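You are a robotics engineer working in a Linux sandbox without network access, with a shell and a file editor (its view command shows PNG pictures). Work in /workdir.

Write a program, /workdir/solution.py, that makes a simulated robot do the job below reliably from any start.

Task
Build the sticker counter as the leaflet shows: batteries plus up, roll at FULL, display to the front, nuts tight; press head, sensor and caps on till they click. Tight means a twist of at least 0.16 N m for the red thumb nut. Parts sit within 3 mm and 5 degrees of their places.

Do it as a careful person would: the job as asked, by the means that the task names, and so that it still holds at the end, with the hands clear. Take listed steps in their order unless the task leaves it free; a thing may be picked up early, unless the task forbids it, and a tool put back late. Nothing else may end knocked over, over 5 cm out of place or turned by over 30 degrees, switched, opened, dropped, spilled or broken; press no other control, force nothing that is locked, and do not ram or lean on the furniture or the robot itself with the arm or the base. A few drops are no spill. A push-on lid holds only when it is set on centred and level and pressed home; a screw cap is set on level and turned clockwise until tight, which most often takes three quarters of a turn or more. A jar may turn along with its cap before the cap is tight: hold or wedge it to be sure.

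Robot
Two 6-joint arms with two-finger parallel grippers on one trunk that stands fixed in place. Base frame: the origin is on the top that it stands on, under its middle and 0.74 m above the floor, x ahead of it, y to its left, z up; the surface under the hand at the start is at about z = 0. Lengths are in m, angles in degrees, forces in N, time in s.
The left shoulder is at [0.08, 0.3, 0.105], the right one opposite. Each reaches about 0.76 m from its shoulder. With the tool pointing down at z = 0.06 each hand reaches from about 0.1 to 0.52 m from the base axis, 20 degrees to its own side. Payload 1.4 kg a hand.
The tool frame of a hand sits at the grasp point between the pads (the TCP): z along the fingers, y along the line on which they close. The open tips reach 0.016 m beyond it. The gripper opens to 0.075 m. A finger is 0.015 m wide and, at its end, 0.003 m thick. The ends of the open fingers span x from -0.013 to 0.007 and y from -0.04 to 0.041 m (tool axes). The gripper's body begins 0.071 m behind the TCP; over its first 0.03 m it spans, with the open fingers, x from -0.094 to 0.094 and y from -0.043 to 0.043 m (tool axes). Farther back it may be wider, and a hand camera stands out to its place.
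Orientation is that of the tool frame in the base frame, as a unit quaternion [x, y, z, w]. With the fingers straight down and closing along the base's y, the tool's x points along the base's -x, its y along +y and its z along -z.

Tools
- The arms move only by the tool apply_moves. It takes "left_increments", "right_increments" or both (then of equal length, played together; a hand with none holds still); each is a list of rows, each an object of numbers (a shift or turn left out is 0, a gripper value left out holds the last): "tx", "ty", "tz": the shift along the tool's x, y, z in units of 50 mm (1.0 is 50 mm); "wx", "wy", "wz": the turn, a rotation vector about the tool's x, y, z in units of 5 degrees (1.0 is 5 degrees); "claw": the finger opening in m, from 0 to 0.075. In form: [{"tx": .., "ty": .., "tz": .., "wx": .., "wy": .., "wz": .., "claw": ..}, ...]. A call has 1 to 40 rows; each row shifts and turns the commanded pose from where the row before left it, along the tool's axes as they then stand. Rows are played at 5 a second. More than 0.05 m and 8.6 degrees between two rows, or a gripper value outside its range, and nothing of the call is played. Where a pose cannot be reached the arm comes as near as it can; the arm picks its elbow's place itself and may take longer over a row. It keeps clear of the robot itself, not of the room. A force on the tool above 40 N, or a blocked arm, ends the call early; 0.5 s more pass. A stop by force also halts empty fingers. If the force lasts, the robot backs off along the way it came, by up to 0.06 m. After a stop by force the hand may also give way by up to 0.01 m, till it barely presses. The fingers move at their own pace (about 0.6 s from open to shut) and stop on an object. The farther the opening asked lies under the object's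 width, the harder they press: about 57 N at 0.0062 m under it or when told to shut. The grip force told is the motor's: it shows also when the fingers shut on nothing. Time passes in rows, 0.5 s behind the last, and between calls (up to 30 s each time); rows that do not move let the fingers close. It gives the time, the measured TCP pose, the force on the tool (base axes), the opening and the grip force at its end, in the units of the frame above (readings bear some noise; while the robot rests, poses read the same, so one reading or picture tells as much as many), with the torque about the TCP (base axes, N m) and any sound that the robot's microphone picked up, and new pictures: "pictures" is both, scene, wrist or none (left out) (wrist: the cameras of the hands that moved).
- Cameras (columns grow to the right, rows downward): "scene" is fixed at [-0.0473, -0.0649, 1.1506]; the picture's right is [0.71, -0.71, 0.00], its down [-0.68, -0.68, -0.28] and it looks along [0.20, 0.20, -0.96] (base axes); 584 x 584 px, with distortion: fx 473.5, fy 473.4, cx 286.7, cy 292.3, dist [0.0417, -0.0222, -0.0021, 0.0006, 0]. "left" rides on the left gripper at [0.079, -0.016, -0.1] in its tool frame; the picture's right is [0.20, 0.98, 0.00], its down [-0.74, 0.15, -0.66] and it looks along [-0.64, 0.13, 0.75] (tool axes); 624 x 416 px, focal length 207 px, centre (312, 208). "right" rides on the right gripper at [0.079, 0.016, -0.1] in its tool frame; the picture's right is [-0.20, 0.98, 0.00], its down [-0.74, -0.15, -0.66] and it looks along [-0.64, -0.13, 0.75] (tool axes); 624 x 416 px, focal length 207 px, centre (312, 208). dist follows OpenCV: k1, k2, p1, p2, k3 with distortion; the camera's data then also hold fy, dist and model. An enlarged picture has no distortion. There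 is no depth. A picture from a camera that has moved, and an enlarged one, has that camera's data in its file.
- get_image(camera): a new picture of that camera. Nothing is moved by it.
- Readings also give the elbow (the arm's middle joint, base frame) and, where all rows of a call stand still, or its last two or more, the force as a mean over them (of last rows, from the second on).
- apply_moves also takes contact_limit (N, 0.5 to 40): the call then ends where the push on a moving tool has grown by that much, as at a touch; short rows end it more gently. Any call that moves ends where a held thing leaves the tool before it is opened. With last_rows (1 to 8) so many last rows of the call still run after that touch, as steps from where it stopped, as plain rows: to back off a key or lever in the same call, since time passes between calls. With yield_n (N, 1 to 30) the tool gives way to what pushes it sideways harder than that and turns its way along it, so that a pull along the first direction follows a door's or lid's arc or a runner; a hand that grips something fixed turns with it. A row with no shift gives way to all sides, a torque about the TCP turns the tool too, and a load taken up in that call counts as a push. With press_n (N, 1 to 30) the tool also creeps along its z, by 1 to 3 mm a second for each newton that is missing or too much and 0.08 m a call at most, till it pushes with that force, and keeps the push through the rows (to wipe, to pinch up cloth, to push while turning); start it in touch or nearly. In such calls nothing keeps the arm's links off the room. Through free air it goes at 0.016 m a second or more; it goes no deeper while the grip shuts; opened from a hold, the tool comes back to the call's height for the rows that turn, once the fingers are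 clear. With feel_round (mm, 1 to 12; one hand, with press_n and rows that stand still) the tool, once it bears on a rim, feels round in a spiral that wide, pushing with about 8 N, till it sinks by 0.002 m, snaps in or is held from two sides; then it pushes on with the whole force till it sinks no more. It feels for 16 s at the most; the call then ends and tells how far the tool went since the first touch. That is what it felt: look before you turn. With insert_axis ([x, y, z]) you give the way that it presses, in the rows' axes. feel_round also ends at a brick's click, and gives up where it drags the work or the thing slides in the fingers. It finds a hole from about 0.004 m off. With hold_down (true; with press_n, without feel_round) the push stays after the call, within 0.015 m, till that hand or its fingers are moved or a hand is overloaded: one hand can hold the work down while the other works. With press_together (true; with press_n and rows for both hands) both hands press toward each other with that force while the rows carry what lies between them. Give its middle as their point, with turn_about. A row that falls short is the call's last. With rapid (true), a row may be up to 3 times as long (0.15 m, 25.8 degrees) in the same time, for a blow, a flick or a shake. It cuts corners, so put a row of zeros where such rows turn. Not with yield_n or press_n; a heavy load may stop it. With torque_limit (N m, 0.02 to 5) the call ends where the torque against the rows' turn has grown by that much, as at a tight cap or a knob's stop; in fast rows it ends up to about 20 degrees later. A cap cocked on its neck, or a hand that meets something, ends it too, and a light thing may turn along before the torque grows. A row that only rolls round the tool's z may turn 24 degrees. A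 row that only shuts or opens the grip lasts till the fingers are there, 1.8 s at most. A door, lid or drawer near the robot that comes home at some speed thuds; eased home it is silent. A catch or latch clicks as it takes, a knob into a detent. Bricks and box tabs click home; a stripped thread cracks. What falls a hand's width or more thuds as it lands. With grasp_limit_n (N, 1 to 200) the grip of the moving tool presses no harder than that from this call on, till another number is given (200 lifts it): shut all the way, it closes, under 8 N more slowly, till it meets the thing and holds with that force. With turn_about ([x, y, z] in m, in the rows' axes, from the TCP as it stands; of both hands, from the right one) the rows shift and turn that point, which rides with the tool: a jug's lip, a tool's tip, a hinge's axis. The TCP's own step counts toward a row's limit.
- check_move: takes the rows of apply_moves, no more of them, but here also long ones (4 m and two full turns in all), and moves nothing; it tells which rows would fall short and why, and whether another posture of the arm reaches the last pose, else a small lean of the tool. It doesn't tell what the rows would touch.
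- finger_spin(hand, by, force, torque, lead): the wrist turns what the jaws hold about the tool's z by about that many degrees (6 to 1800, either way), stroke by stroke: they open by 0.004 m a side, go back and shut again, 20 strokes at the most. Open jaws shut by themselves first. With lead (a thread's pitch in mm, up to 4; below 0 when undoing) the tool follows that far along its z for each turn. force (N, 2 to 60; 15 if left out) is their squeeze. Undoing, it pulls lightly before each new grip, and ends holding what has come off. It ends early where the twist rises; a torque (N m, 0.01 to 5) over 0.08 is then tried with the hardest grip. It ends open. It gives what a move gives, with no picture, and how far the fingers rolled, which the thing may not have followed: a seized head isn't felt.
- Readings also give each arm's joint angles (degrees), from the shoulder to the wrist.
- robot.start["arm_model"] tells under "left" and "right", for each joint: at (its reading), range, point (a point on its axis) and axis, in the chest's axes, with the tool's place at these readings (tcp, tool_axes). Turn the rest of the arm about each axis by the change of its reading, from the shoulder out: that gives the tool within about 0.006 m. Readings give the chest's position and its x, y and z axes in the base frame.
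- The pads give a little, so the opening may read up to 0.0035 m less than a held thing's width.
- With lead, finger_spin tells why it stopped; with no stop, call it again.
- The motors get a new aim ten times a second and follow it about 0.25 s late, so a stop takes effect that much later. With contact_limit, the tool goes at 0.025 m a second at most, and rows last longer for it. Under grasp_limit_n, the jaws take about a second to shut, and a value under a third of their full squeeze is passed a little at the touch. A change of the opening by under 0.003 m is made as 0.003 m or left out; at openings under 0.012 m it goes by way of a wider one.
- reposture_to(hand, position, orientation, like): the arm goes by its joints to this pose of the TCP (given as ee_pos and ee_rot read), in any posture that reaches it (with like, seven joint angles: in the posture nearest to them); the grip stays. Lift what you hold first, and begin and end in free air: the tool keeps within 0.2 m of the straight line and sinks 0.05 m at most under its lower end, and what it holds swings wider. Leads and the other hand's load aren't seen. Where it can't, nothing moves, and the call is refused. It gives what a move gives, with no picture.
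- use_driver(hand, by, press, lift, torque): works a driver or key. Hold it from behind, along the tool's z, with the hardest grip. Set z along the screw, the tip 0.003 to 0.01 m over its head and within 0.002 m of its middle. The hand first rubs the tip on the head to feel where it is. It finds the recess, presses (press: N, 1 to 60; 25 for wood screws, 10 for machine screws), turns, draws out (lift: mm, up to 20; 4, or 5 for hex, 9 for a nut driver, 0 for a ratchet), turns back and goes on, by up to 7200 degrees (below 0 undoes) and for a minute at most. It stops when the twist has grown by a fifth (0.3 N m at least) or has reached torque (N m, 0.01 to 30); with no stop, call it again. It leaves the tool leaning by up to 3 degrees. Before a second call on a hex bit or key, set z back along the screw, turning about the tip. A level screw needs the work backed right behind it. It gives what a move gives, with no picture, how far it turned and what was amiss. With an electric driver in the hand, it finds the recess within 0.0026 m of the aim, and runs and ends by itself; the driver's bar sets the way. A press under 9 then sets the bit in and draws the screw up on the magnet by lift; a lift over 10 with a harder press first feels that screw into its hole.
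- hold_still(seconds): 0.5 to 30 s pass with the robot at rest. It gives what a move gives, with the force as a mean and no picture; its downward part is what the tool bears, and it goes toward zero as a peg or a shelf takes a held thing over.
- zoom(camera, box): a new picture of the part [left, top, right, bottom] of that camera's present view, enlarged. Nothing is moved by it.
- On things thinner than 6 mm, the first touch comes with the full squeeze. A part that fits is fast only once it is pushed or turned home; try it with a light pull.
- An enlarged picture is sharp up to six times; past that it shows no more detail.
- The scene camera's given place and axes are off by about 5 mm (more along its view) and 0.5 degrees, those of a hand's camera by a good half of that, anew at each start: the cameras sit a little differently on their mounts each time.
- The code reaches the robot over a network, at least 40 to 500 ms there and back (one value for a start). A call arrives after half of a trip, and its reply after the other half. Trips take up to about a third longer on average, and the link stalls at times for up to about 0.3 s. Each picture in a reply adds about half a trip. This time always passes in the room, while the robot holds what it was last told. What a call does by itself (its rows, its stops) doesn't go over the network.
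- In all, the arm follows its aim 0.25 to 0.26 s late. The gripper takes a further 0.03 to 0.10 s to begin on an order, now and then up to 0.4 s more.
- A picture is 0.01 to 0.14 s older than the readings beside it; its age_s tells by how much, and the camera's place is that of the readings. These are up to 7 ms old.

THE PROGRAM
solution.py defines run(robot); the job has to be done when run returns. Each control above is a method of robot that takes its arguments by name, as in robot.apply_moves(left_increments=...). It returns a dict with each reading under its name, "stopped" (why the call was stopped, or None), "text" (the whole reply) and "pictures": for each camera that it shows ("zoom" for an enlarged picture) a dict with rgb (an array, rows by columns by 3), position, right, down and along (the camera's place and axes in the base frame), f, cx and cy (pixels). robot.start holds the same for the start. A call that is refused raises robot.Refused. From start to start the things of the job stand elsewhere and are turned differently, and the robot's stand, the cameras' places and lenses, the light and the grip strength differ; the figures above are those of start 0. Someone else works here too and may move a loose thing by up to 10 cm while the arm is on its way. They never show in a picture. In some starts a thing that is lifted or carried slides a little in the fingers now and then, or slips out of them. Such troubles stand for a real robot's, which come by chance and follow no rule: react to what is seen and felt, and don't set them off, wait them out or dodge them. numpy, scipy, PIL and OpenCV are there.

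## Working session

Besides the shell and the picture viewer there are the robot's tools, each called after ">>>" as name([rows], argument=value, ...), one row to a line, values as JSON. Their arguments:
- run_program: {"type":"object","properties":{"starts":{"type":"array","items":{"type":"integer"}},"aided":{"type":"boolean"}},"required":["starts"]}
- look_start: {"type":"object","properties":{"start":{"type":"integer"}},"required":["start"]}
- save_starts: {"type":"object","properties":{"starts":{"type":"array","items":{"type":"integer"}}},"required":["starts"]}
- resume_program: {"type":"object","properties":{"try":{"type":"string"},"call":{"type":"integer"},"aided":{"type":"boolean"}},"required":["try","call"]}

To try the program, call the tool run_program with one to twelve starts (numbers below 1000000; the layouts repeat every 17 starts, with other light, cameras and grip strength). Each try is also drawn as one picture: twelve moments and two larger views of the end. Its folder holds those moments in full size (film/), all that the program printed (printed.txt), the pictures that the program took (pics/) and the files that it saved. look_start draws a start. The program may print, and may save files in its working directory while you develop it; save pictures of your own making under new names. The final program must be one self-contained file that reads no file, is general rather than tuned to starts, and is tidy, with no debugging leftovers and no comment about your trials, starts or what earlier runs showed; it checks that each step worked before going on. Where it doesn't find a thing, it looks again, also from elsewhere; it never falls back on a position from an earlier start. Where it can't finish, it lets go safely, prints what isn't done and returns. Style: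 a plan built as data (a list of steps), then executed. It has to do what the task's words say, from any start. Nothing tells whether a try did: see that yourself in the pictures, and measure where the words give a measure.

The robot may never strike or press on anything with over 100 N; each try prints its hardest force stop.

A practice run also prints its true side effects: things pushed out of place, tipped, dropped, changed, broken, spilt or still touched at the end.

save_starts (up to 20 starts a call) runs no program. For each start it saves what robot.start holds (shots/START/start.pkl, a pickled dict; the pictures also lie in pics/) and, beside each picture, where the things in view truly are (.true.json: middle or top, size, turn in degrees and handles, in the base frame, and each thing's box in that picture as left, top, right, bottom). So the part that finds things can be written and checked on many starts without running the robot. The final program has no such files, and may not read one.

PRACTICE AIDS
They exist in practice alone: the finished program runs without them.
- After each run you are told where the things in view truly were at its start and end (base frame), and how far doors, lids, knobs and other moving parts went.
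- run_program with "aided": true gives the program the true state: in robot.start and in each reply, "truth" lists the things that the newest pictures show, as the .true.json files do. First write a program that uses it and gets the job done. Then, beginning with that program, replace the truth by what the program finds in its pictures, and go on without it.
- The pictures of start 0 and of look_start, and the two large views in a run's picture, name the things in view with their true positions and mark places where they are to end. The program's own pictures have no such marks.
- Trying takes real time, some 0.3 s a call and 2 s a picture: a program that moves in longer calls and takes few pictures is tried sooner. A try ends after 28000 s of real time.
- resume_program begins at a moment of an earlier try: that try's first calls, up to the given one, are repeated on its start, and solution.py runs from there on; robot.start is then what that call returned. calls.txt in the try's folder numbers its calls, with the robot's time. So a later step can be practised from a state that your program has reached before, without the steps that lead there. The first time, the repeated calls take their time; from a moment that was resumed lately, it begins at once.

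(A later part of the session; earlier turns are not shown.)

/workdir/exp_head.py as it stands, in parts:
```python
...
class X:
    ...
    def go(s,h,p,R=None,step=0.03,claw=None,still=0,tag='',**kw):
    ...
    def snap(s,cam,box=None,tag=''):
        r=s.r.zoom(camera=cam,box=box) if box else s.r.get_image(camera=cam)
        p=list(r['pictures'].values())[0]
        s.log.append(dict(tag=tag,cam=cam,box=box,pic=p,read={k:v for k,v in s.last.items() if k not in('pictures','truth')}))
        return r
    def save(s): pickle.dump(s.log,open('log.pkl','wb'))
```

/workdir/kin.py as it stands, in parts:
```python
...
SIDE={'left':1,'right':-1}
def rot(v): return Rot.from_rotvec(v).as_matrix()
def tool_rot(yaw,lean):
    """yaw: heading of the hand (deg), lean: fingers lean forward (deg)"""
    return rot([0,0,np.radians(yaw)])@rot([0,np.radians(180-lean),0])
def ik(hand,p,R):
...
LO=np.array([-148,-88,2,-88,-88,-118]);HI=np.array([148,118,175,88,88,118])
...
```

View /workdir/v/a.png

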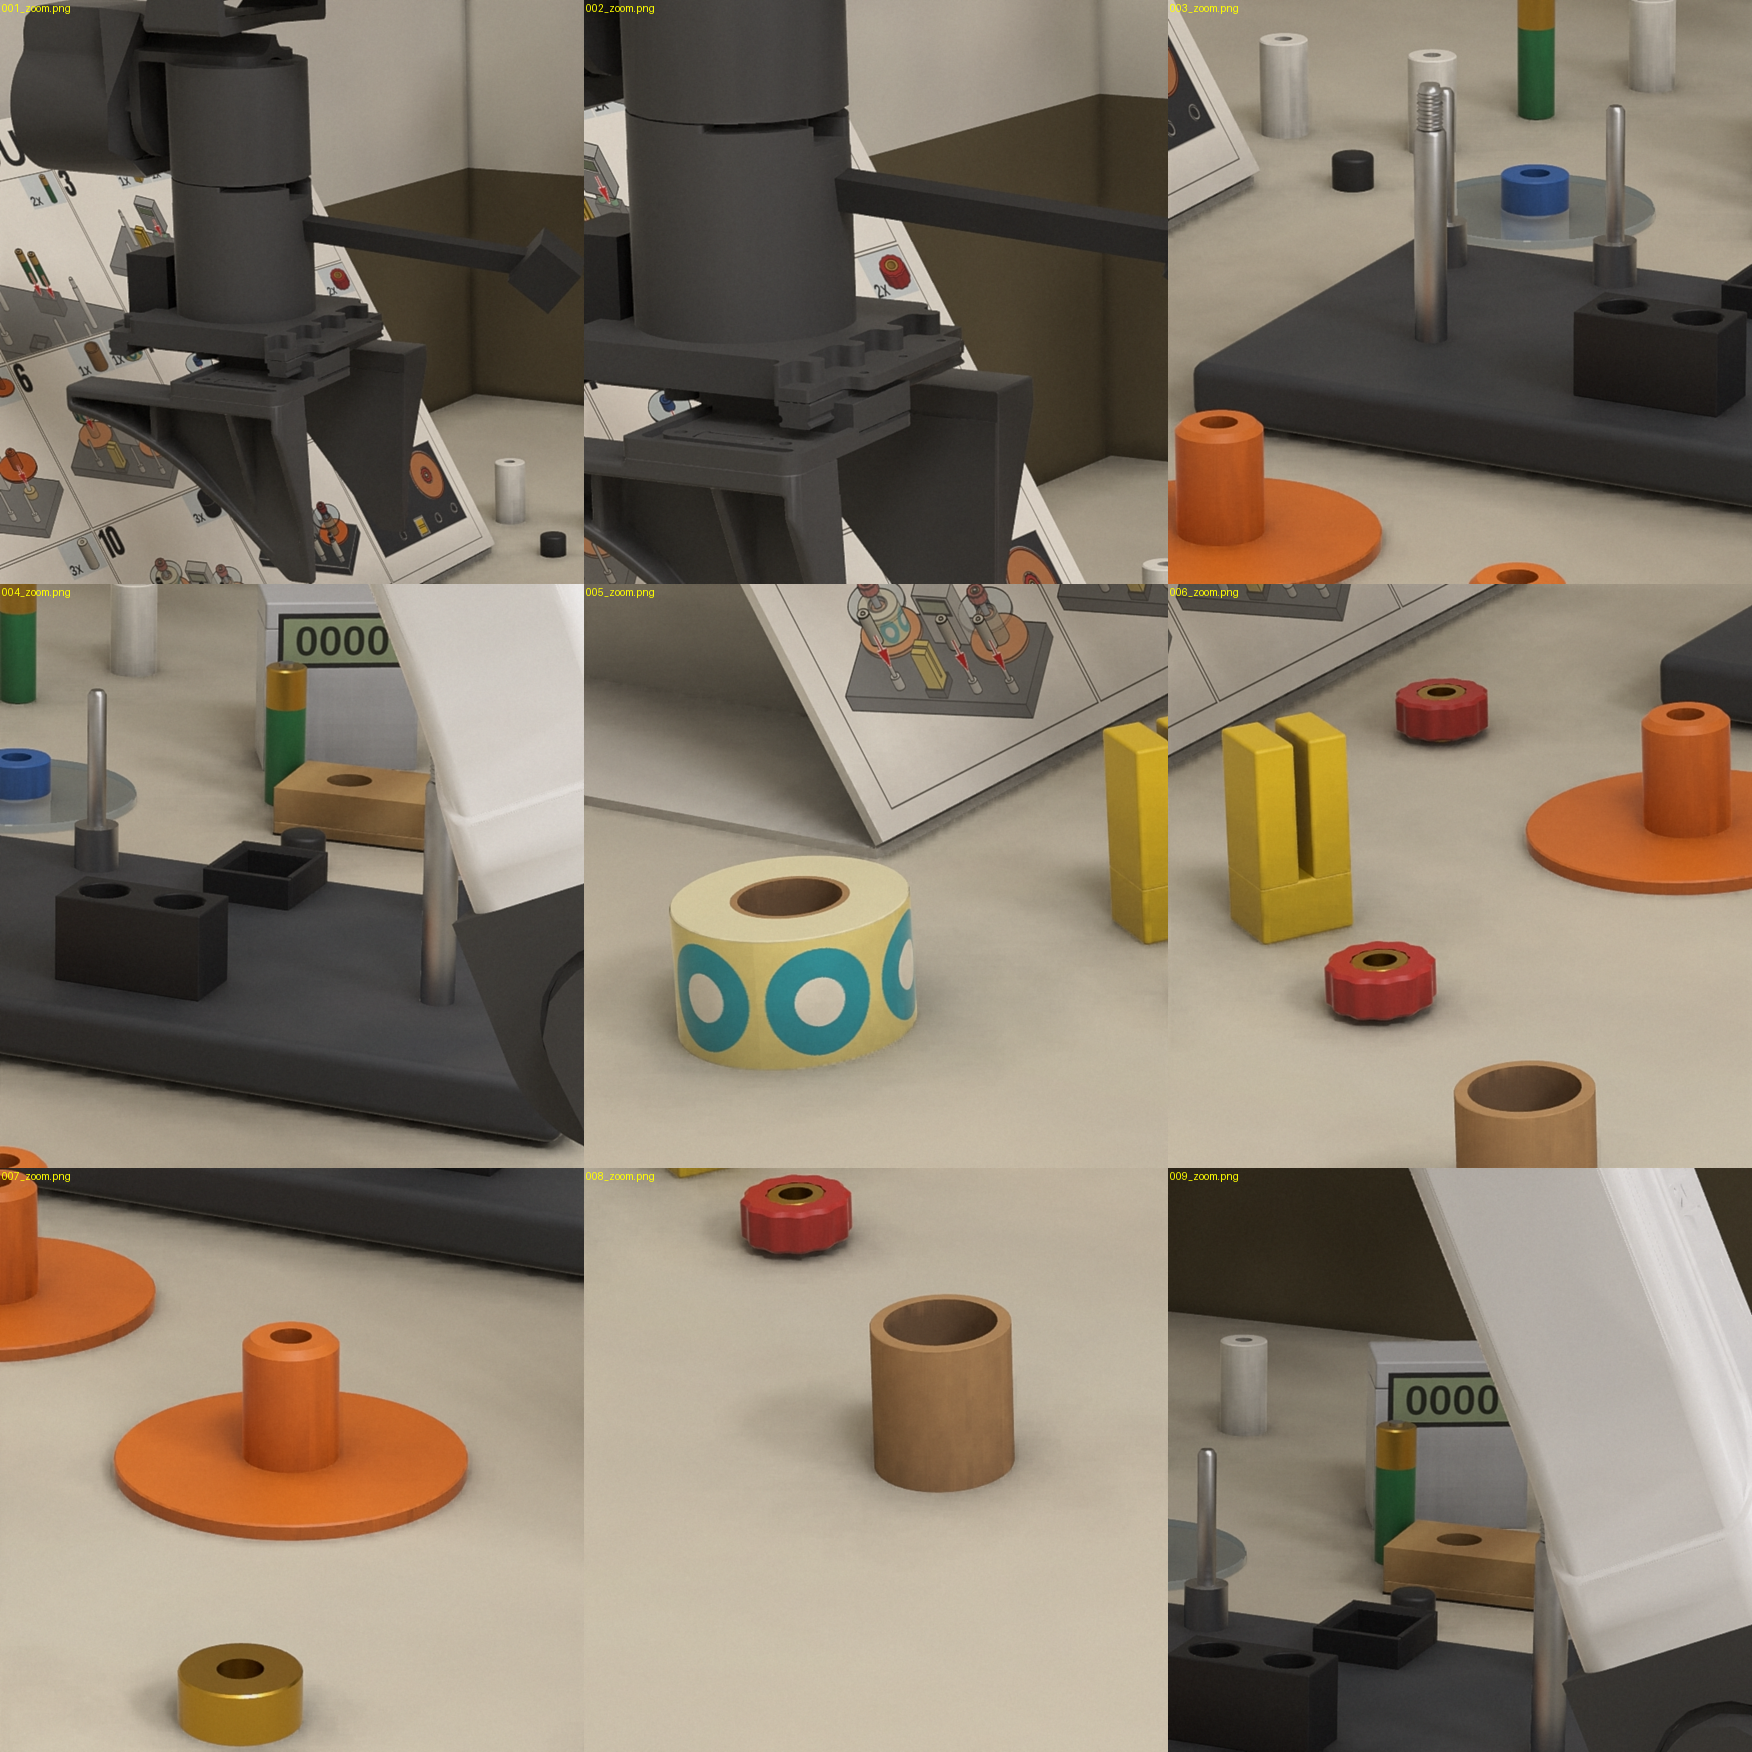

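View /workdir/v/b.png

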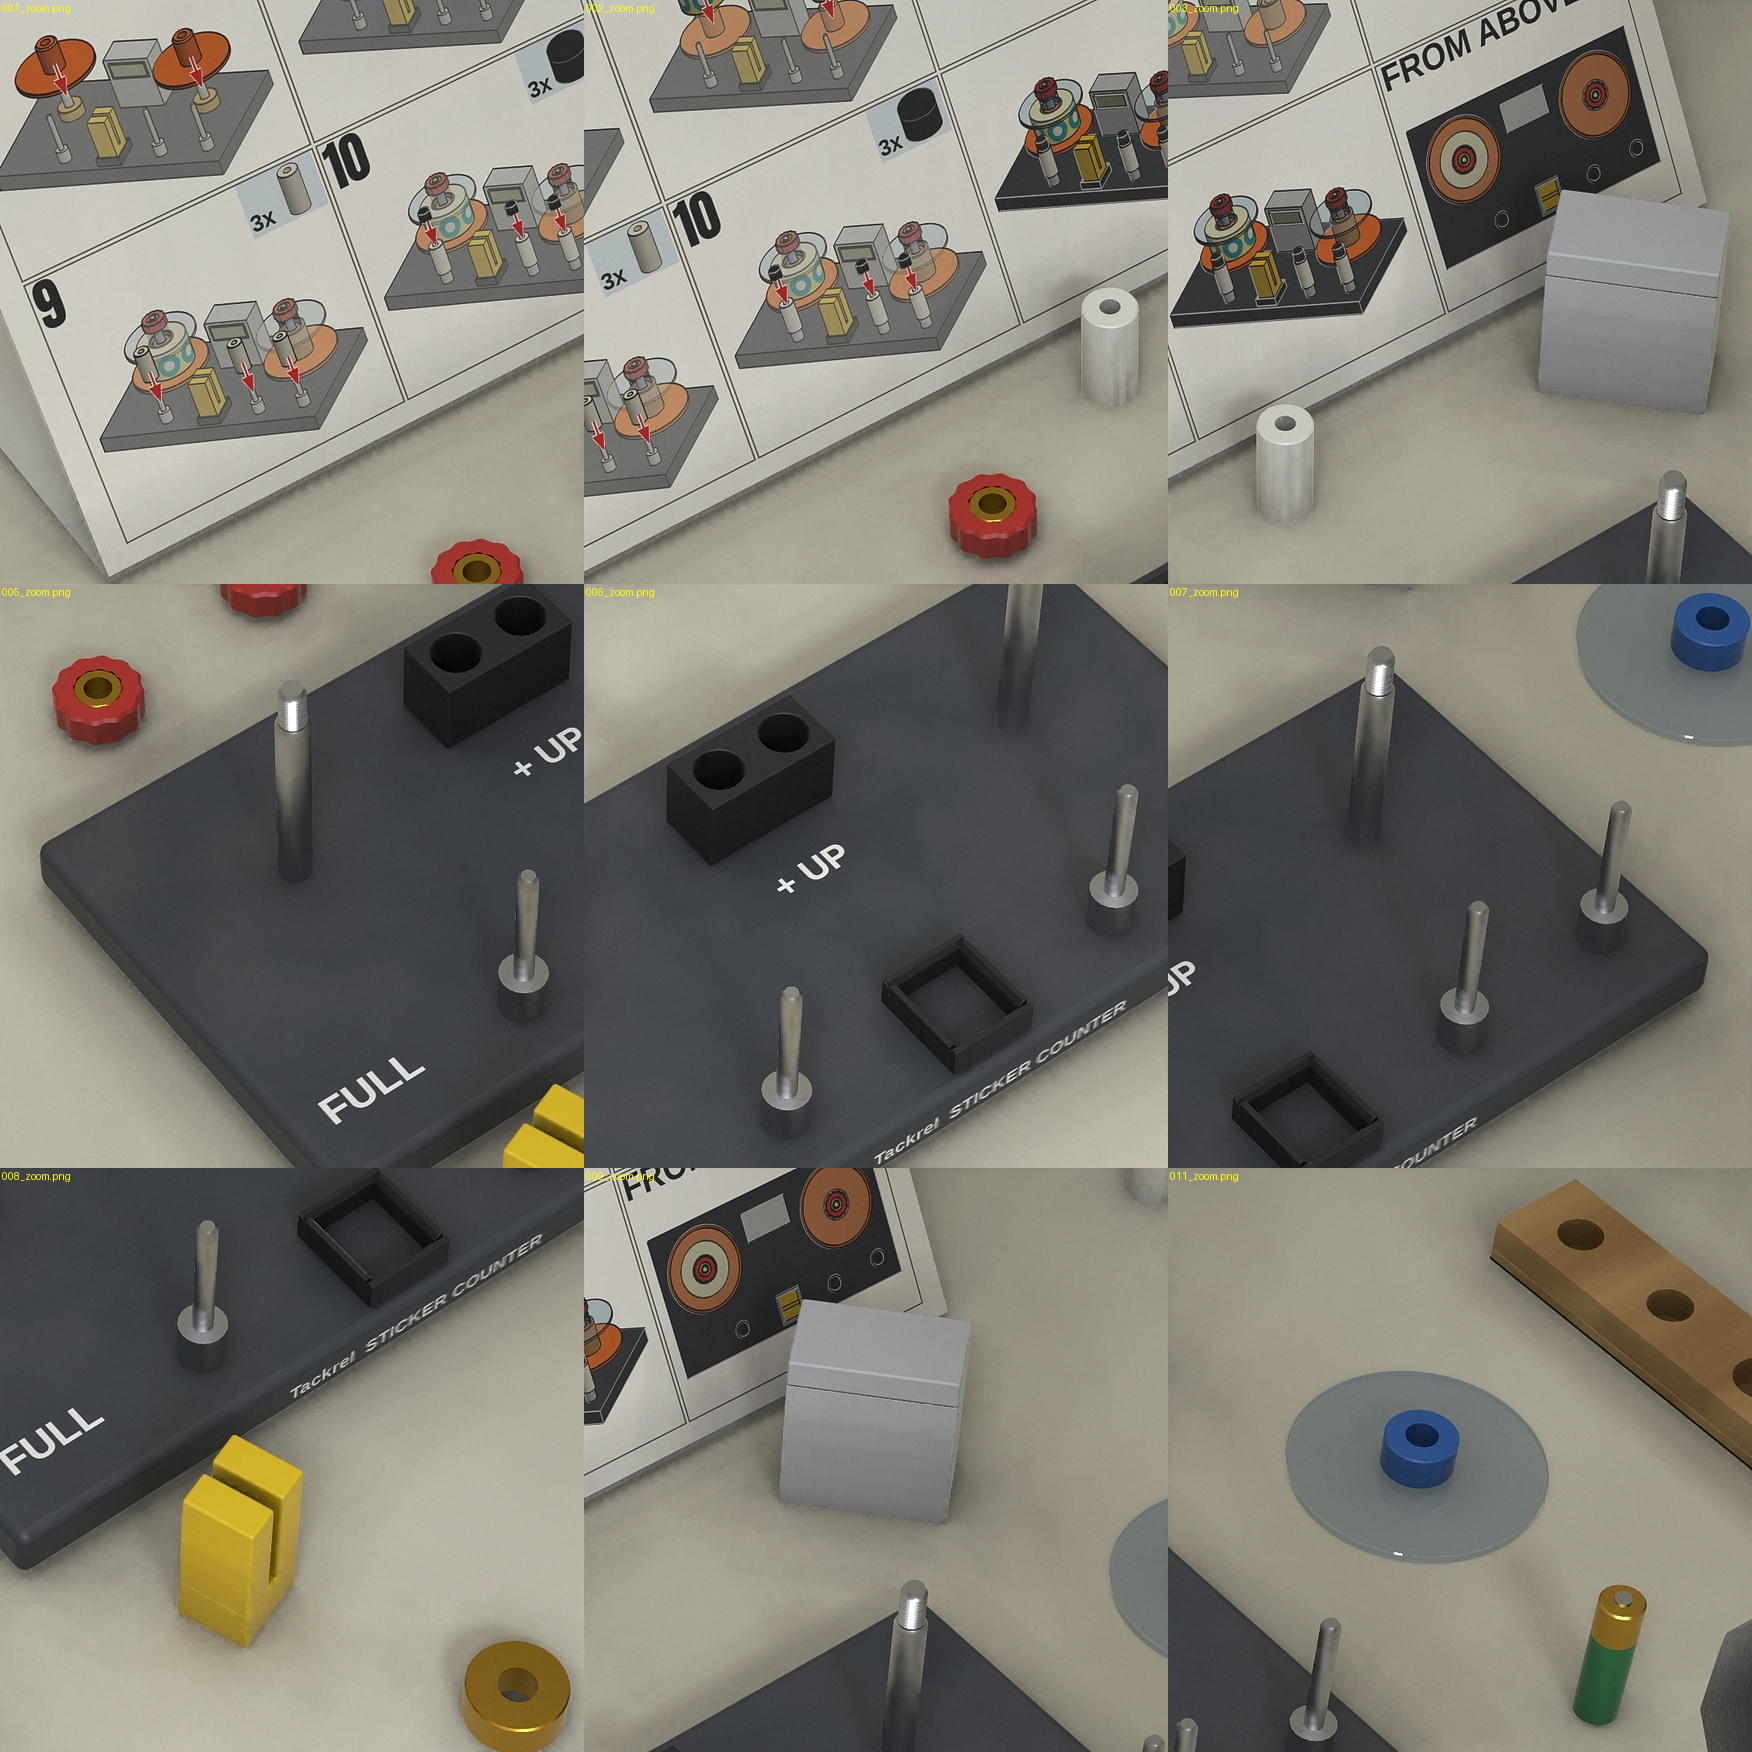

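```bash
cd /workdir; cat > meas.py <<'EOF'
import json,numpy as np
from scipy.optimize import least_squares
from kin import rot
np.set_printoptions(precision=1,suppress=True,linewidth=150)
def cam(f):
    j=json.load(open(f));return np.array(j['position']),np.array([j['right'],j['down'],j['along']]),j['f'],j['cx'],j['cy']
B={0:(.335,.12,-90),8:(.353,-.249,-89),2:(.292,.076,0)}
obs=[]
def add(s,f,off,sc,**pts):
    for k,(u,v) in pts.items(): obs.append((s,cam(f),k,(u-off[0])/sc,(v-off[1])/sc))
add(0,'runs/002_start0/pics/006_zoom.json',(0,0),1.3,sLt=(290,115),sLf=(278,182),sRt=(577,369),sRf=(545,423),p1t=(207,279),p1c=(202,312),p2t=(405,461),p2c=(393,488),p3t=(510,545),p3c=(494,569),h1=(426,236),h2=(465,271),
  hBL=(425,207),hBR=(498,272),hFR=(465,305),hFL=(393,240),kBL=(302,362),kBR=(346,403),kFR=(300,450),kFL=(255,408),cBL=(271,42),cBR=(707,428),cFR=(487,652),cFL=(53,247))
d='runs/004_start8/pics/'
add(8,d+'005_zoom.json',(0,584),1,sLt=(292,689),sLs=(292,724),sLf=(294,868),p1t=(527,875),p1c=(523,972),h1=(455,652),h2=(519,615),hFL=(449,692),hBL=(404,648),hFR=(571,622),hFLf=(448,747),cBL=(39,848))
add(8,d+'006_zoom.json',(584,584),1,p1t=(791,992),p1c=(786,1090),p2t=(1128,789),p2c=(1114,889),hBR=(792,694),hFR=(835,739),hFL=(712,809),hBL=(667,765),kBR=(960,933),kFR=(1033,1007),kFL=(955,1051),kBL=(881,979),kFLf=(955,1074),sRf=(1012,718))
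add(8,d+'007_zoom.json',(1168,584),1,sRt=(1382,654),sRs=(1378,688),p2t=(1478,906),p2c=(1465,1006),p3t=(1621,805),p3c=(1604,905),cFR=(1711,955))
add(8,d+'008_zoom.json',(0,1168),1,cFL=(22,1537),p1t=(208,1225),p1c=(202,1323),p1f=(201,1355))
d='runs/004_start2/pics/'
add(2,d+'003_zoom.json',(1168,0),1,sRt=(1430,85),sRs=(1430,131),sRf=(1431,337),p2t=(1615,106),p2c=(1615,241),p2f=(1615,281),h2=(1624,306),h1=(1697,318),hBR=(1573,310),hBL=(1718,333),cBR=(1193,367),p3t=(1447,89))
add(2,d+'004_zoom.json',(0,584),1,sLf=(437,998),sLs=(435,783),hBL=(200,917),hBR=(55,894),hFL=(227,895),hFR=(86,874),kFR=(245,842),kFL=(327,853),kBL=(288,881),kBR=(204,869),p2t=(96,690))
names=sorted({o[2] for o in obs});C={'cBL':(-.14,.075),'cBR':(.14,.075),'cFR':(.14,-.075),'cFL':(-.14,-.075)}
def res(x):
    X=dict(zip(names,x[18:].reshape(-1,3)));r=[]
    for s,(p,R,f,cx,cy),k,u,v in obs:
        e=x[6*list(B).index(s):][:6];b=B[s]
        w=rot([0,0,np.radians(b[2])])@X[k]+[b[0],b[1],0]
        q=R@rot(e[:3])@(w-p-e[3:]);r+=[cx+f*q[0]/q[2]-u,cy+f*q[1]/q[2]-v]
    for i in range(3): r+=list(x[6*i:6*i+3]/.01)+list(x[6*i+3:6*i+6]/.01)
    for k,c in C.items(): r+=list((X[k][:2]-c)/.001)+[(X[k][2]-X['cBL'][2])/.0002]
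    r+=[(X['sLt'][2]-.1)/.0001,(X['sRt'][2]-.1)/.0001]
    for a,b in (('sLt','sLs'),('sLt','sLf'),('sRt','sRs'),('sRt','sRf'),('p1t','p1c'),('p2t','p2c'),('p3t','p3c'),('p1t','p1f'),('p2t','p2f'),('hFL','hFLf'),('kFL','kFLf')): r+=list((X[a]-X[b])[:2]/.0001)
    return np.array(r)
s=least_squares(res,np.zeros(18+3*len(names)),x_scale=.01)
print(np.sqrt(np.mean(s.fun**2)))
for k,v in zip(names,s.x[18:].reshape(-1,3)): print(k,v*1000)
print(s.x[:18].reshape(3,6)*1000)
EOF
python3 meas.py
```

```text
0.6991061860017654
cBL [-139.9   74.3   18.9]
cBR [140.3  74.5  18.9]
cFL [-139.2  -73.3   19. ]
cFR [139.  -75.6  18.8]
h1 [-11.9  43.1  45.3]
h2 [11.9 42.8 45.8]
hBL [-22.9  53.4  45.1]
hBR [23.5 52.9 45.9]
hFL [-22.6  31.8  45.4]
hFLf [-22.6  31.8  20.2]
hFR [22.9 31.4 45.7]
kBL [-14.1 -36.9  29. ]
kBR [ 14.5 -37.6  29.2]
kFL [-13.7 -69.6  29.2]
kFLf [-13.7 -69.6  18.7]
kFR [ 14.3 -70.2  28.8]
p1c [-62.5 -54.   34.1]
p1f [-62.5 -54.   18.9]
p1t [-62.5 -54.   78.6]
p2c [ 58.6 -54.1  33.4]
p2f [ 58.6 -54.1  20.2]
p2t [ 58.6 -54.1  78.1]
p3c [116.3 -50.3  34.3]
p3t [116.3 -50.3  78.5]
sLf [-85.1  23.1  19.5]
sLs [-84.9  23.1  84.6]
sLt [-85.  23. 100.]
sRf [85.7 22.2 20.4]
sRs [85.7 22.2 85.8]
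sRt [ 85.7  22.2 100. ]
[[ -6.8  -1.5   2.3  -3.1  -0.    9.2]
 [ -8.2  -8.2   2.6  -0.8  -2.3   7.1]
 [ -2.8   4.8 -13.6 -22.8   6.9   4.6]]
```

```bash
cd /workdir; cat > e3.py <<'EOF'
def run(robot):
    x=X(robot)
    T=robot.start['truth']
    b=[t for t in T if 'base' in t['name']][0]
    c=np.array(b['centre'][:2]); rng=np.random.default_rng(1)
    for h in SIDE:
        sh=np.array([0.06,0.3*SIDE[h]]); n=0
        home=x.cmd[h]
        x.go(h,[0.36,0.3*SIDE[h],0.19],tool_rot(0,25))
        for k in range(400):
            xy=c+rng.uniform(-.1,.1,2); z=rng.uniform(.14,.2); d=xy-sh
            yaw=np.degrees(np.arctan2(d[1],d[0]))+rng.uniform(-50,50); lean=rng.uniform(0,30)
            p=np.array([*xy,z]);R=tool_rot(yaw,lean)
            q=ik(h,p,R)
            if q is None or (q<LO+3).any() or (q>HI-3).any() or q[2]<35 or xy[0]>.42 or xy[0]<.2: continue
            x.go(h,p,R,still=2,tag='view'); x.snap(h,tag='view')
            if n%3==0: x.snap(h,[190,10,490,210],tag='zoom')
            n+=1
            if n>=14: break
        x.go(h,[0.36,0.3*SIDE[h],0.19],tool_rot(0,25))
    x.log.append(dict(truth=T))
    x.save()
EOF
(sed '/^if __name__/,$d' kin.py; cat exp_head.py e3.py) > solution.py
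```

```text
(no output)
```

>>> run_program(starts=[12,5,16,4], aided=true)

```text
start 12: the program ran to its end; ended at 95 s after 70 calls; force stops 0; side effects: none; picture: runs/005_start12/film.png
truly, at the start (base frame, m): sticker counter base middle [0.329, -0.012, 0.05], turned -89.0 degrees; brass thrust bush middle [0.223, 0.16, 0.006], turned 171.0 degrees; orange reel platter middle [0.215, 0.248, 0.018], turned 96.0 degrees; clear top flange middle [0.048, -0.137, 0.008], turned -76.0 degrees; brass thrust bush middle [0.465, 0.197, 0.006], turned 59.0 degrees; orange reel platter middle [0.229, 0.401, 0.018], turned 18.0 degrees; clear top flange middle [0.399, -0.213, 0.008], turned 177.0 degrees; full sticker roll middle [0.43, 0.402, 0.017], turned -30.0 degrees; empty card core middle [0.43, 0.286, 0.017], turned 101.0 degrees; white guide roller middle [0.217, -0.12, 0.018], turned -33.0 degrees; white guide roller middle [0.498, -0.053, 0.018], turned 162.0 degrees; white guide roller middle [0.479, -0.338, 0.018], turned -80.0 degrees; green battery middle [0.471, -0.233, 0.025], turned 37.0 degrees; green battery middle [0.493, -0.441, 0.025], turned 28.0 degrees; red thumb nut middle [0.469, 0.078, 0.007], turned 23.0 degrees; red thumb nut middle [0.495, 0.006, 0.007], turned 175.0 degrees
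truly, at the end (base frame, m): sticker counter base middle [0.329, -0.012, 0.05], turned -89.0 degrees; orange reel platter middle [0.215, 0.248, 0.018], turned 96.0 degrees; clear top flange middle [0.048, -0.137, 0.008], turned -76.0 degrees; brass thrust bush middle [0.465, 0.197, 0.006], turned 59.0 degrees; orange reel platter middle [0.229, 0.401, 0.018], turned 18.0 degrees; clear top flange middle [0.399, -0.213, 0.008], turned 177.0 degrees; full sticker roll middle [0.43, 0.402, 0.017], turned -30.0 degrees; empty card core middle [0.43, 0.286, 0.017], turned 101.0 degrees; white guide roller middle [0.217, -0.12, 0.018], turned -33.0 degrees; white guide roller middle [0.498, -0.053, 0.018], turned 162.0 degrees; white guide roller middle [0.479, -0.338, 0.018], turned -80.0 degrees; green battery middle [0.471, -0.233, 0.025], turned 37.0 degrees; green battery middle [0.493, -0.441, 0.025], turned 28.0 degrees; red thumb nut middle [0.469, 0.078, 0.007], turned 23.0 degrees; red thumb nut middle [0.495, 0.006, 0.007], turned 175.0 degrees; black pin cap middle [0.456, -0.436, 0.006], turned 161.0 degrees
t 36.8 cmd [ 0.3132 -0.0908  0.178 ] err mm [ 0.3 -1.3 -0.2] deg [-0.25 -0.3   0.15] F [-0.4, 0.6, -0.3] w 0.075 None
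view left t 39.5 cmd [ 0.3598 -0.0258  0.192 ] err mm [-2.7  1.  -2.5] deg [ 0.36  0.14 -0.4 ] F [1.9, -1.4, 0.9] w 0.075 None
view left t 42.4 cmd [ 0.2804 -0.0974  0.1555] err mm [-3.1 -0.2  0.8] deg [-0.18 -0.02 -0.27] F [-0.9, 2.5, -1.0] w 0.075 None
 left t 46.5 cmd [0.36 0.3  0.19] err mm [2.3 1.6 1.1] deg [ 0.42 -0.41  0.21] F [-0.7, -0.5, -0.5] w 0.075 None
 right t 48.0 cmd [ 0.36 -0.3   0.19] err mm [-2.2  1.2 -0.3] deg [ 0.39  0.51 -0.15] F [0.3, -0.1, 0.0] w 0.075 None
view right t 51.2 cmd [ 0.2547 -0.0368  0.1653] err mm [ 0.9  2.4 -0.4] deg [ 0.05 -0.29 -0.22] F [-0.7, -1.0, 0.5] w 0.075 None
view right t 54.8 cmd [ 0.3025 -0.0901  0.1522] err mm [ 0.3 -0.1  0.2] deg [0.22 0.15 0.29] F [-0.8, -0.1, 0.2] w 0.075 None
view right t 58.0 cmd [0.2916 0.0033 0.1983] err mm [1.5 0.7 0.8] deg [ 0.4  -0.34 -0.11] F [-1.2, -1.9, -1.0] w 0.075 None
view right t 61.3 cmd [ 0.2444 -0.0143  0.1528] err mm [ 1.2  0.  -1.2] deg [-0.    0.11  0.38] F [-0.1, 0.1, -0.1] w 0.075 None
view right t 64.4 cmd [ 0.3757 -0.0744  0.1635] err mm [-2.3 -0.2 -2.4] deg [-0.    0.34  0.08] F [0.1, -0.3, -0.4] w 0.075 None
view right t 66.9 cmd [ 0.2908 -0.0329  0.1965] err mm [ 1.   2.  -0.9] deg [0.01 0.14 0.37] F [1.4, 0.5, 0.1] w 0.075 None
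view right t 70.3 cmd [ 0.3298 -0.1087  0.1696] err mm [ 0.8  0.9 -0.5] deg [-0.05 -0.3  -0.42] F [-0.9, 0.0, 0.7] w 0.075 None
view right t 73.8 cmd [0.2897 0.0878 0.1557] err mm [ 0.8  1.4 -0.1] deg [-0.   -0.48  0.25] F [-1.2, -0.8, -0.4] w 0.075 None
view right t 76.7 cmd [ 0.3414 -0.0344  0.1875] err mm [-1.4 -0.5  0.5] deg [-0.37  0.45  0.47] F [0.7, 1.5, 1.2] w 0.075 None
view right t 79.6 cmd [0.244  0.0806 0.1724] err mm [-0.3  0.3  0.5] deg [-0.03 -0.11 -0.21] F [0.1, -1.4, -1.2] w 0.075 None
view right t 83.5 cmd [ 0.3513 -0.1052  0.1512] err mm [-1.5  0.1 -3.1] deg [-0.07  0.23  0.31] F [1.2, 0.4, 0.6] w 0.075 None
view right t 86.5 cmd [ 0.2674 -0.0046  0.1671] err mm [ 0.5 -0.4 -0.8] deg [-0.08 -0.2  -0.41] F [0.3, 0.9, -0.2] w 0.075 None
view right t 89.4 cmd [ 0.2526 -0.0399  0.1456] err mm [ 0.9  1.6 -0.7] deg [0.12 0.06 0.11] F [-1.1, -0.4, -0.8] w 0.075 None
view right t 91.9 cmd [ 0.2819 -0.0543  0.1459] err mm [ 0.7 -1.   1.1] deg [-0.7   0.11 -0.26] F [1.0, 0.9, 0.7] w 0.075 None
 right t 95.2 cmd [ 0.36 -0.3   0.19] err mm [ 2.   1.5 -1.1] deg [ 0.01 -0.07  0.47] F [0.3, 0.3, -0.7] w 0.075 None

start 5: the program ran to its end; ended at 85 s after 70 calls; force stops 0; side effects: none; picture: runs/005_start5/film.png
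truly, at the start (base frame, m): sticker counter base middle [0.33, 0.036, 0.05], turned -88.0 degrees; brass thrust bush middle [0.453, 0.236, 0.006], turned -40.0 degrees; orange reel platter middle [0.097, 0.125, 0.018], turned 105.0 degrees; clear top flange middle [0.137, -0.049, 0.008], turned -74.0 degrees; brass thrust bush middle [0.275, 0.264, 0.006], turned 11.0 degrees; orange reel platter middle [0.415, 0.452, 0.018], turned 101.0 degrees; clear top flange middle [0.348, -0.169, 0.008], turned 180.0 degrees; full sticker roll middle [0.352, 0.312, 0.017], turned 146.0 degrees; empty card core middle [0.233, 0.368, 0.017], turned -173.0 degrees; white guide roller middle [0.549, -0.354, 0.018], turned 23.0 degrees; white guide roller middle [0.309, -0.345, 0.018], turned -177.0 degrees; white guide roller middle [0.418, -0.157, 0.018], turned -28.0 degrees; green battery middle [0.448, -0.052, 0.025], turned -148.0 degrees; green battery middle [0.492, -0.001, 0.025], turned -20.0 degrees; red thumb nut middle [0.46, 0.136, 0.007], turned 176.0 degrees; red thumb nut middle [0.466, 0.066, 0.007], turned -164.0 degrees
truly, at the end (base frame, m): sticker counter base middle [0.33, 0.036, 0.05], turned -88.0 degrees; brass thrust bush middle [0.453, 0.236, 0.006], turned -40.0 degrees; orange reel platter middle [0.097, 0.125, 0.018], turned 105.0 degrees; clear top flange middle [0.137, -0.049, 0.008], turned -74.0 degrees; brass thrust bush middle [0.275, 0.264, 0.006], turned 11.0 degrees; orange reel platter middle [0.415, 0.452, 0.018], turned 101.0 degrees; clear top flange middle [0.348, -0.169, 0.008], turned 180.0 degrees; full sticker roll middle [0.352, 0.312, 0.017], turned 146.0 degrees; empty card core middle [0.233, 0.368, 0.017], turned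 -173.0 degrees; white guide roller middle [0.549, -0.354, 0.018], turned 23.0 degrees; white guide roller middle [0.309, -0.345, 0.018], turned -177.0 degrees; white guide roller middle [0.418, -0.157, 0.018], turned -28.0 degrees; green battery middle [0.448, -0.052, 0.025], turned -148.0 degrees; green battery middle [0.492, -0.001, 0.025], turned -20.0 degrees; red thumb nut middle [0.46, 0.136, 0.007], turned 176.0 degrees; red thumb nut middle [0.466, 0.066, 0.007], turned -164.0 degrees
] w 0.075 None
view left t 34.5 cmd [0.2349 0.0707 0.1951] err mm [0.2 1.1 0.2] deg [ 0.06  0.26 -0.13] F [0.6, 0.0, 0.2] w 0.075 None
view left t 37.4 cmd [ 0.3621 -0.0149  0.1861] err mm [ 0.8 -0.4 -0.5] deg [-0.15 -0.36  0.41] F [-1.2, 1.9, -0.6] w 0.075 None
view left t 40.4 cmd [0.2425 0.1011 0.1499] err mm [-0.8  2.1  0.2] deg [ 0.05  0.2  -0.15] F [0.7, -0.8, 0.5] w 0.075 None
 left t 43.1 cmd [0.36 0.3  0.19] err mm [-1.8  2.9 -0.4] deg [ 0.41  0.18 -0.26] F [-1.2, 0.7, -0.7] w 0.075 None
 right t 44.6 cmd [ 0.36 -0.3   0.19] err mm [-0.6  1.5 -0.8] deg [ 0.16  0.29 -0.2 ] F [1.2, 0.1, 1.0] w 0.075 None
view right t 47.5 cmd [ 0.3142 -0.0428  0.178 ] err mm [ 0.2 -1.2  0.8] deg [0.29 0.05 0.19] F [-0.6, -0.8, -0.9] w 0.075 None
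view right t 50.2 cmd [0.3608 0.0222 0.192 ] err mm [ 2.7 -0.3  1.5] deg [ 0.22 -0.62 -0.32] F [-1.2, -0.9, -1.7] w 0.075 None
view right t 52.5 cmd [ 0.2814 -0.0494  0.1555] err mm [ 0.8 -1.2 -1.5] deg [-0.28  0.08 -0.73] F [0.3, 1.0, 0.7] w 0.075 None
view right t 54.5 cmd [0.2557 0.0112 0.1653] err mm [0.8 0.4 0.2] deg [ 0.26 -0.    0.36] F [-0.2, -1.7, 0.0] w 0.075 None
view right t 57.8 cmd [ 0.3035 -0.0421  0.1522] err mm [0.7 0.1 0.2] deg [ 0.14 -0.07  0.26] F [-0.6, 0.0, -1.1] w 0.075 None
view right t 60.9 cmd [0.2926 0.0513 0.1983] err mm [-0.9  0.1  2.2] deg [ 0.05 -0.35 -0.58] F [0.2, -0.5, -0.6] w 0.075 None
view right t 63.9 cmd [0.2454 0.0337 0.1528] err mm [-0.4  0.2  1.3] deg [ 0.24 -0.05  0.27] F [0.7, 1.4, -0.1] w 0.075 None
view right t 66.8 cmd [ 0.3767 -0.0264  0.1635] err mm [-1.3 -0.5  1.4] deg [ 0.14  0.35 -0.07] F [-1.3, -1.1, -0.3] w 0.075 None
view right t 69.0 cmd [0.2918 0.0151 0.1965] err mm [-1.8  0.9 -1.6] deg [0.17 0.05 0.39] F [0.8, 0.7, -0.1] w 0.075 None
view right t 71.5 cmd [0.3424 0.0136 0.1875] err mm [ 0.8 -1.1  1.6] deg [ 0.1  -0.53 -0.52] F [-1.3, -0.1, -0.6] w 0.075 None
view right t 74.0 cmd [ 0.3523 -0.0572  0.1512] err mm [1.6 0.6 0.6] deg [-0.02 -0.17 -0.29] F [-0.6, 0.9, -0.1] w 0.075 None
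view right t 76.8 cmd [0.2684 0.0434 0.1671] err mm [1.6 0.5 1. ] deg [ 0.2  -0.18 -0.2 ] F [-1.1, -1.0, -1.3] w 0.075 None
view right t 79.5 cmd [0.2536 0.0081 0.1456] err mm [-0.3  0.6  1.4] deg [ 0.28 -0.02  0.22] F [0.3, 1.8, 1.9] w 0.075 None
view right t 81.8 cmd [ 0.2829 -0.0063  0.1459] err mm [-0.6 -0.4  0.2] deg [-0.2  -0.16 -0.2 ] F [0.1, 0.5, 0.9] w 0.075 None
 right t 85.0 cmd [ 0.36 -0.3   0.19] err mm [-0.5 -0.9  1.1] deg [ 0.04 -0.07  0.36] F [-1.4, -0.1, -0.4] w 0.075 None

start 16: the program ran to its end; ended at 81 s after 70 calls; force stops 0; side effects: none; picture: runs/005_start16/film.png
truly, at the start (base frame, m): sticker counter base middle [0.275, 0.004, 0.05], turned 2.0 degrees; brass thrust bush middle [0.32, 0.358, 0.006], turned -112.0 degrees; orange reel platter middle [0.336, 0.168, 0.018], turned 84.0 degrees; clear top flange middle [0.523, -0.335, 0.008], turned -114.0 degrees; brass thrust bush middle [0.227, 0.337, 0.006], turned 97.0 degrees; orange reel platter middle [0.419, 0.302, 0.018], turned -153.0 degrees; clear top flange middle [0.409, -0.166, 0.008], turned -100.0 degrees; full sticker roll middle [0.399, 0.418, 0.017], turned -122.0 degrees; empty card core middle [0.137, 0.191, 0.017], turned -23.0 degrees; white guide roller middle [0.409, -0.426, 0.018], turned -140.0 degrees; white guide roller middle [0.284, -0.402, 0.018], turned 177.0 degrees; green battery middle [0.294, -0.232, 0.025], turned -135.0 degrees; green battery middle [0.261, -0.445, 0.025], turned 50.0 degrees; red thumb nut middle [0.478, 0.182, 0.007], turned 177.0 degrees; red thumb nut middle [0.502, -0.006, 0.007], turned -160.0 degrees; black pin cap middle [0.315, -0.194, 0.006], turned -173.0 degrees
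truly, at the end (base frame, m): sticker counter base middle [0.275, 0.004, 0.05], turned 2.0 degrees; brass thrust bush middle [0.32, 0.358, 0.006], turned -112.0 degrees; orange reel platter middle [0.336, 0.168, 0.018], turned 84.0 degrees; clear top flange middle [0.523, -0.335, 0.008], turned -114.0 degrees; brass thrust bush middle [0.227, 0.337, 0.006], turned 97.0 degrees; orange reel platter middle [0.419, 0.302, 0.018], turned -153.0 degrees; clear top flange middle [0.409, -0.166, 0.008], turned -100.0 degrees; full sticker roll middle [0.399, 0.418, 0.017], turned -122.0 degrees; empty card core middle [0.137, 0.191, 0.017], turned -23.0 degrees; white guide roller middle [0.409, -0.426, 0.018], turned -140.0 degrees; white guide roller middle [0.233, -0.366, 0.018], turned 131.0 degrees; white guide roller middle [0.284, -0.402, 0.018], turned 177.0 degrees; green battery middle [0.294, -0.232, 0.025], turned -135.0 degrees; green battery middle [0.261, -0.445, 0.025], turned 50.0 degrees; red thumb nut middle [0.478, 0.182, 0.007], turned 177.0 degrees; red thumb nut middle [0.502, -0.006, 0.007], turned -160.0 degrees
one
view left t 31.1 cmd [ 0.3071 -0.0469  0.1861] err mm [-0.6  1.   0.5] deg [-0.02  0.    0.51] F [-0.7, 1.4, 0.3] w 0.075 None
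view left t 32.8 cmd [ 0.2592 -0.0748  0.178 ] err mm [-0.   0.  -0.4] deg [-0.23  0.1  -0.25] F [-1.8, 1.6, -0.8] w 0.075 None
view left t 35.3 cmd [ 0.3058 -0.0098  0.192 ] err mm [-1.2  0.7 -0.8] deg [-0.03  0.34 -0.38] F [0.7, -0.6, 0.6] w 0.075 None
 left t 38.5 cmd [0.36 0.3  0.19] err mm [-1.2  0.4  0. ] deg [-0.05  0.29  0.22] F [-1.3, 0.0, -1.5] w 0.075 None
 right t 40.0 cmd [ 0.36 -0.3   0.19] err mm [-0.5  0.2 -1.1] deg [ 0.14  0.29 -0.09] F [0.5, 0.4, -0.2] w 0.075 None
view right t 43.8 cmd [0.2434 0.0127 0.1518] err mm [ 0.7 -0.   1.2] deg [ 0.27 -0.02 -0.31] F [-0.7, -0.9, -0.1] w 0.075 None
view right t 46.3 cmd [ 0.2264 -0.0814  0.1555] err mm [ 1.1 -2.1  0.1] deg [-0.46  0.24  0.1 ] F [0.0, 0.8, 0.2] w 0.075 None
view right t 48.2 cmd [ 0.2007 -0.0208  0.1653] err mm [-0.8 -0.3  0.2] deg [0.45 0.25 0.31] F [-1.0, -1.4, -0.8] w 0.075 None
view right t 50.9 cmd [ 0.2485 -0.0741  0.1522] err mm [0.2 0.6 1. ] deg [0.03 0.07 0.52] F [-0.2, -0.1, -0.8] w 0.075 None
view right t 54.0 cmd [0.2376 0.0193 0.1983] err mm [ 0.7 -0.7  0.9] deg [-0.23 -0.23 -0.42] F [0.2, 0.6, -0.4] w 0.075 None
view right t 57.3 cmd [ 0.3217 -0.0584  0.1635] err mm [-1.3 -0.5  1.6] deg [0.15 0.28 0.64] F [-0.1, 0.5, -0.5] w 0.075 None
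view right t 59.4 cmd [ 0.2368 -0.0169  0.1965] err mm [0.  0.5 0.9] deg [0.25 0.06 0.32] F [0.2, 0.8, -0.7] w 0.075 None
view right t 61.6 cmd [ 0.3267 -0.024   0.1785] err mm [-0.1 -0.8  1.8] deg [ 0.08 -0.29 -0.21] F [0.5, -0.7, 0.5] w 0.075 None
view right t 64.5 cmd [ 0.2758 -0.0927  0.1696] err mm [-0.1 -0.9  0.3] deg [-0.21  0.02 -0.21] F [0.5, 0.9, 0.7] w 0.075 None
view right t 67.2 cmd [0.2357 0.1038 0.1557] err mm [-0.1 -0.5  1.8] deg [-0.04 -0.48  0.29] F [-0.3, -2.5, -1.3] w 0.075 None
view right t 70.9 cmd [ 0.2644 -0.0216  0.1686] err mm [-0.6  0.8  0.4] deg [0.01 0.3  0.34] F [0.3, 0.5, 0.6] w 0.075 None
view right t 73.6 cmd [ 0.2874 -0.0184  0.1875] err mm [-0.4 -1.2  0. ] deg [-0.51  0.15 -0.23] F [0.4, 1.5, 0.9] w 0.075 None
view right t 75.5 cmd [ 0.2973 -0.0892  0.1512] err mm [0.9 1.  1.3] deg [ 0.05  0.1  -0.18] F [0.9, 0.0, -0.9] w 0.075 None
view right t 78.6 cmd [ 0.3185 -0.0407  0.148 ] err mm [-0.3  0.1  1.2] deg [0.11 0.09 0.32] F [-0.1, -0.9, -0.3] w 0.075 None
 right t 81.3 cmd [ 0.36 -0.3   0.19] err mm [ 0.1 -0.5 -0.2] deg [-0.2   0.63 -0.16] F [0.4, -0.8, 1.0] w 0.075 None

start 4: the program ran to its end; ended at 76 s after 70 calls; force stops 0; side effects: none; picture: runs/005_start4/film.png
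truly, at the start (base frame, m): sticker counter base middle [0.337, 0.01, 0.05], turned -93.0 degrees; brass thrust bush middle [0.288, 0.282, 0.006], turned 93.0 degrees; orange reel platter middle [0.178, 0.376, 0.018], turned -117.0 degrees; clear top flange middle [0.162, -0.041, 0.008], turned 7.0 degrees; orange reel platter middle [0.376, 0.248, 0.018], turned -173.0 degrees; clear top flange middle [0.393, -0.196, 0.008], turned -178.0 degrees; full sticker roll middle [0.521, 0.331, 0.017], turned 0.0 degrees; empty card core middle [0.394, 0.393, 0.017], turned 25.0 degrees; white guide roller middle [0.295, -0.345, 0.018], turned 112.0 degrees; white guide roller middle [0.428, -0.41, 0.018], turned -129.0 degrees; white guide roller middle [0.194, -0.119, 0.018], turned 176.0 degrees; green battery middle [0.233, -0.443, 0.025], turned -86.0 degrees; green battery middle [0.317, -0.202, 0.025], turned 165.0 degrees; red thumb nut middle [0.473, 0.187, 0.007], turned -113.0 degrees; red thumb nut middle [0.479, 0.1, 0.007], turned 91.0 degrees; black pin cap middle [0.528, -0.276, 0.006], turned -77.0 degrees
truly, at the end (base frame, m): sticker counter base middle [0.337, 0.01, 0.05], turned -93.0 degrees; brass thrust bush middle [0.288, 0.282, 0.006], turned 93.0 degrees; orange reel platter middle [0.178, 0.376, 0.018], turned -117.0 degrees; clear top flange middle [0.162, -0.041, 0.008], turned 7.0 degrees; brass thrust bush middle [0.197, 0.238, 0.006], turned -25.0 degrees; orange reel platter middle [0.376, 0.248, 0.018], turned -173.0 degrees; clear top flange middle [0.393, -0.196, 0.008], turned -178.0 degrees; full sticker roll middle [0.521, 0.331, 0.017], turned 0.0 degrees; empty card core middle [0.394, 0.393, 0.017], turned 25.0 degrees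; white guide roller middle [0.295, -0.345, 0.018], turned 112.0 degrees; white guide roller middle [0.428, -0.41, 0.018], turned -129.0 degrees; white guide roller middle [0.194, -0.119, 0.018], turned 176.0 degrees; green battery middle [0.233, -0.443, 0.025], turned -86.0 degrees; green battery middle [0.317, -0.202, 0.025], turned 165.0 degrees; red thumb nut middle [0.473, 0.187, 0.007], turned -113.0 degrees; red thumb nut middle [0.479, 0.1, 0.007], turned 91.0 degrees

view left t 30.0 cmd [0.2495 0.0751 0.1499] err mm [-0.1 -1.  -0.9] deg [-0.23 -0.17 -0.29] F [1.0, 0.0, 0.0] w 0.075 None
view left t 32.4 cmd [ 0.3212 -0.0688  0.178 ] err mm [ 0.9 -0.3  0.3] deg [-0.2  -0.14  0.34] F [-1.1, 1.4, -1.4] w 0.075 None
view left t 34.7 cmd [ 0.3678 -0.0038  0.192 ] err mm [-0.6 -0.4 -1.7] deg [ 0.15 -0.08 -0.23] F [0.3, -0.2, -0.6] w 0.075 None
 left t 37.7 cmd [0.36 0.3  0.19] err mm [0.2 0.3 0.4] deg [0.26 0.18 0.41] F [1.3, 0.6, 0.9] w 0.075 None
 right t 39.1 cmd [ 0.36 -0.3   0.19] err mm [-0.9  0.9 -0.8] deg [ 0.14  0.63 -0.09] F [2.1, -0.5, 1.5] w 0.075 None
view right t 42.0 cmd [ 0.2884 -0.0754  0.1555] err mm [ 1.1  0.6 -0.3] deg [-0.08 -0.42 -0.47] F [-0.4, -0.4, -0.2] w 0.075 None
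view right t 43.9 cmd [ 0.2627 -0.0148  0.1653] err mm [ 0.4  1.  -0.2] deg [0.41 0.1  0.41] F [-0.9, -0.9, 0.6] w 0.075 None
view right t 46.5 cmd [ 0.3105 -0.0681  0.1522] err mm [-1.   0.9  0.7] deg [ 0.09 -0.02  0.23] F [-1.0, -0.8, -0.2] w 0.075 None
view right t 49.3 cmd [0.2996 0.0253 0.1983] err mm [0.5 0.1 0.8] deg [-0.   -0.27 -0.85] F [-0.4, -1.6, -0.7] w 0.075 None
view right t 52.3 cmd [0.2524 0.0077 0.1528] err mm [-0.   1.   0.3] deg [0.02 0.1  0.27] F [-0.5, -1.6, -1.4] w 0.075 None
view right t 54.5 cmd [ 0.3837 -0.0524  0.1635] err mm [-1.4 -0.4 -0.3] deg [0.07 0.3  0.01] F [-1.0, -1.7, -0.9] w 0.075 None
view right t 56.4 cmd [ 0.2988 -0.0109  0.1965] err mm [ 0.4  1.5 -1.2] deg [ 0.17 -0.01 -0.02] F [1.9, 2.0, 1.2] w 0.075 None
view right t 59.6 cmd [ 0.3378 -0.0867  0.1696] err mm [0.1 1.1 0.6] deg [-0.22 -0.3  -0.32] F [-1.6, 0.8, -1.3] w 0.075 None
view right t 61.8 cmd [ 0.3494 -0.0124  0.1875] err mm [-1.4  0.1 -1.6] deg [-0.33  0.14  0.67] F [-0.1, -0.8, -0.5] w 0.075 None
view right t 63.5 cmd [ 0.3593 -0.0832  0.1512] err mm [ 1.5  0.8 -0.5] deg [ 0.16 -0.15 -0.41] F [-0.3, 1.2, 1.1] w 0.075 None
view right t 66.3 cmd [0.2754 0.0174 0.1671] err mm [1.1 0.7 0.2] deg [-0.14 -0.36 -0.36] F [-1.3, -1.0, -0.3] w 0.075 None
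view right t 68.7 cmd [ 0.2606 -0.0179  0.1456] err mm [0.2 0.7 0.4] deg [0.17 0.03 0.6 ] F [-0.8, -1.5, -0.7] w 0.075 None
view right t 70.3 cmd [ 0.2899 -0.0323  0.1459] err mm [-0.5  0.1 -1.4] deg [-0.64 -0.3  -0.34] F [1.1, 1.1, 0.1] w 0.075 None
view right t 73.4 cmd [ 0.3141 -0.086   0.1449] err mm [-0.5  1.6  0.7] deg [-0.05 -0.03  0.37] F [-0.6, -0.9, -0.8] w 0.075 None
 right t 75.8 cmd [ 0.36 -0.3   0.19] err mm [-1.1 -0.5 -1. ] deg [-0.29  0.51 -0.3 ] F [0.5, -0.5, 0.6] w 0.075 None
```

```bash
cd /workdir; ls runs; ls -la --time-style=full-iso runs/005*/log.pkl
```

```text
002_start0
003_start0
004_start2
004_start8
005_start12
005_start16
005_start4
005_start5
-rw-r--r-- 1 agent agent 29658796 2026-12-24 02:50:04.840391316 +0000 runs/005_start12/log.pkl
-rw-r--r-- 1 agent agent 29658793 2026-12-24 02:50:00.024391533 +0000 runs/005_start16/log.pkl
-rw-r--r-- 1 agent agent 29658720 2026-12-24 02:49:59.092391574 +0000 runs/005_start4/log.pkl
-rw-r--r-- 1 agent agent 29658683 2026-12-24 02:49:58.896391583 +0000 runs/005_start5/log.pkl
```

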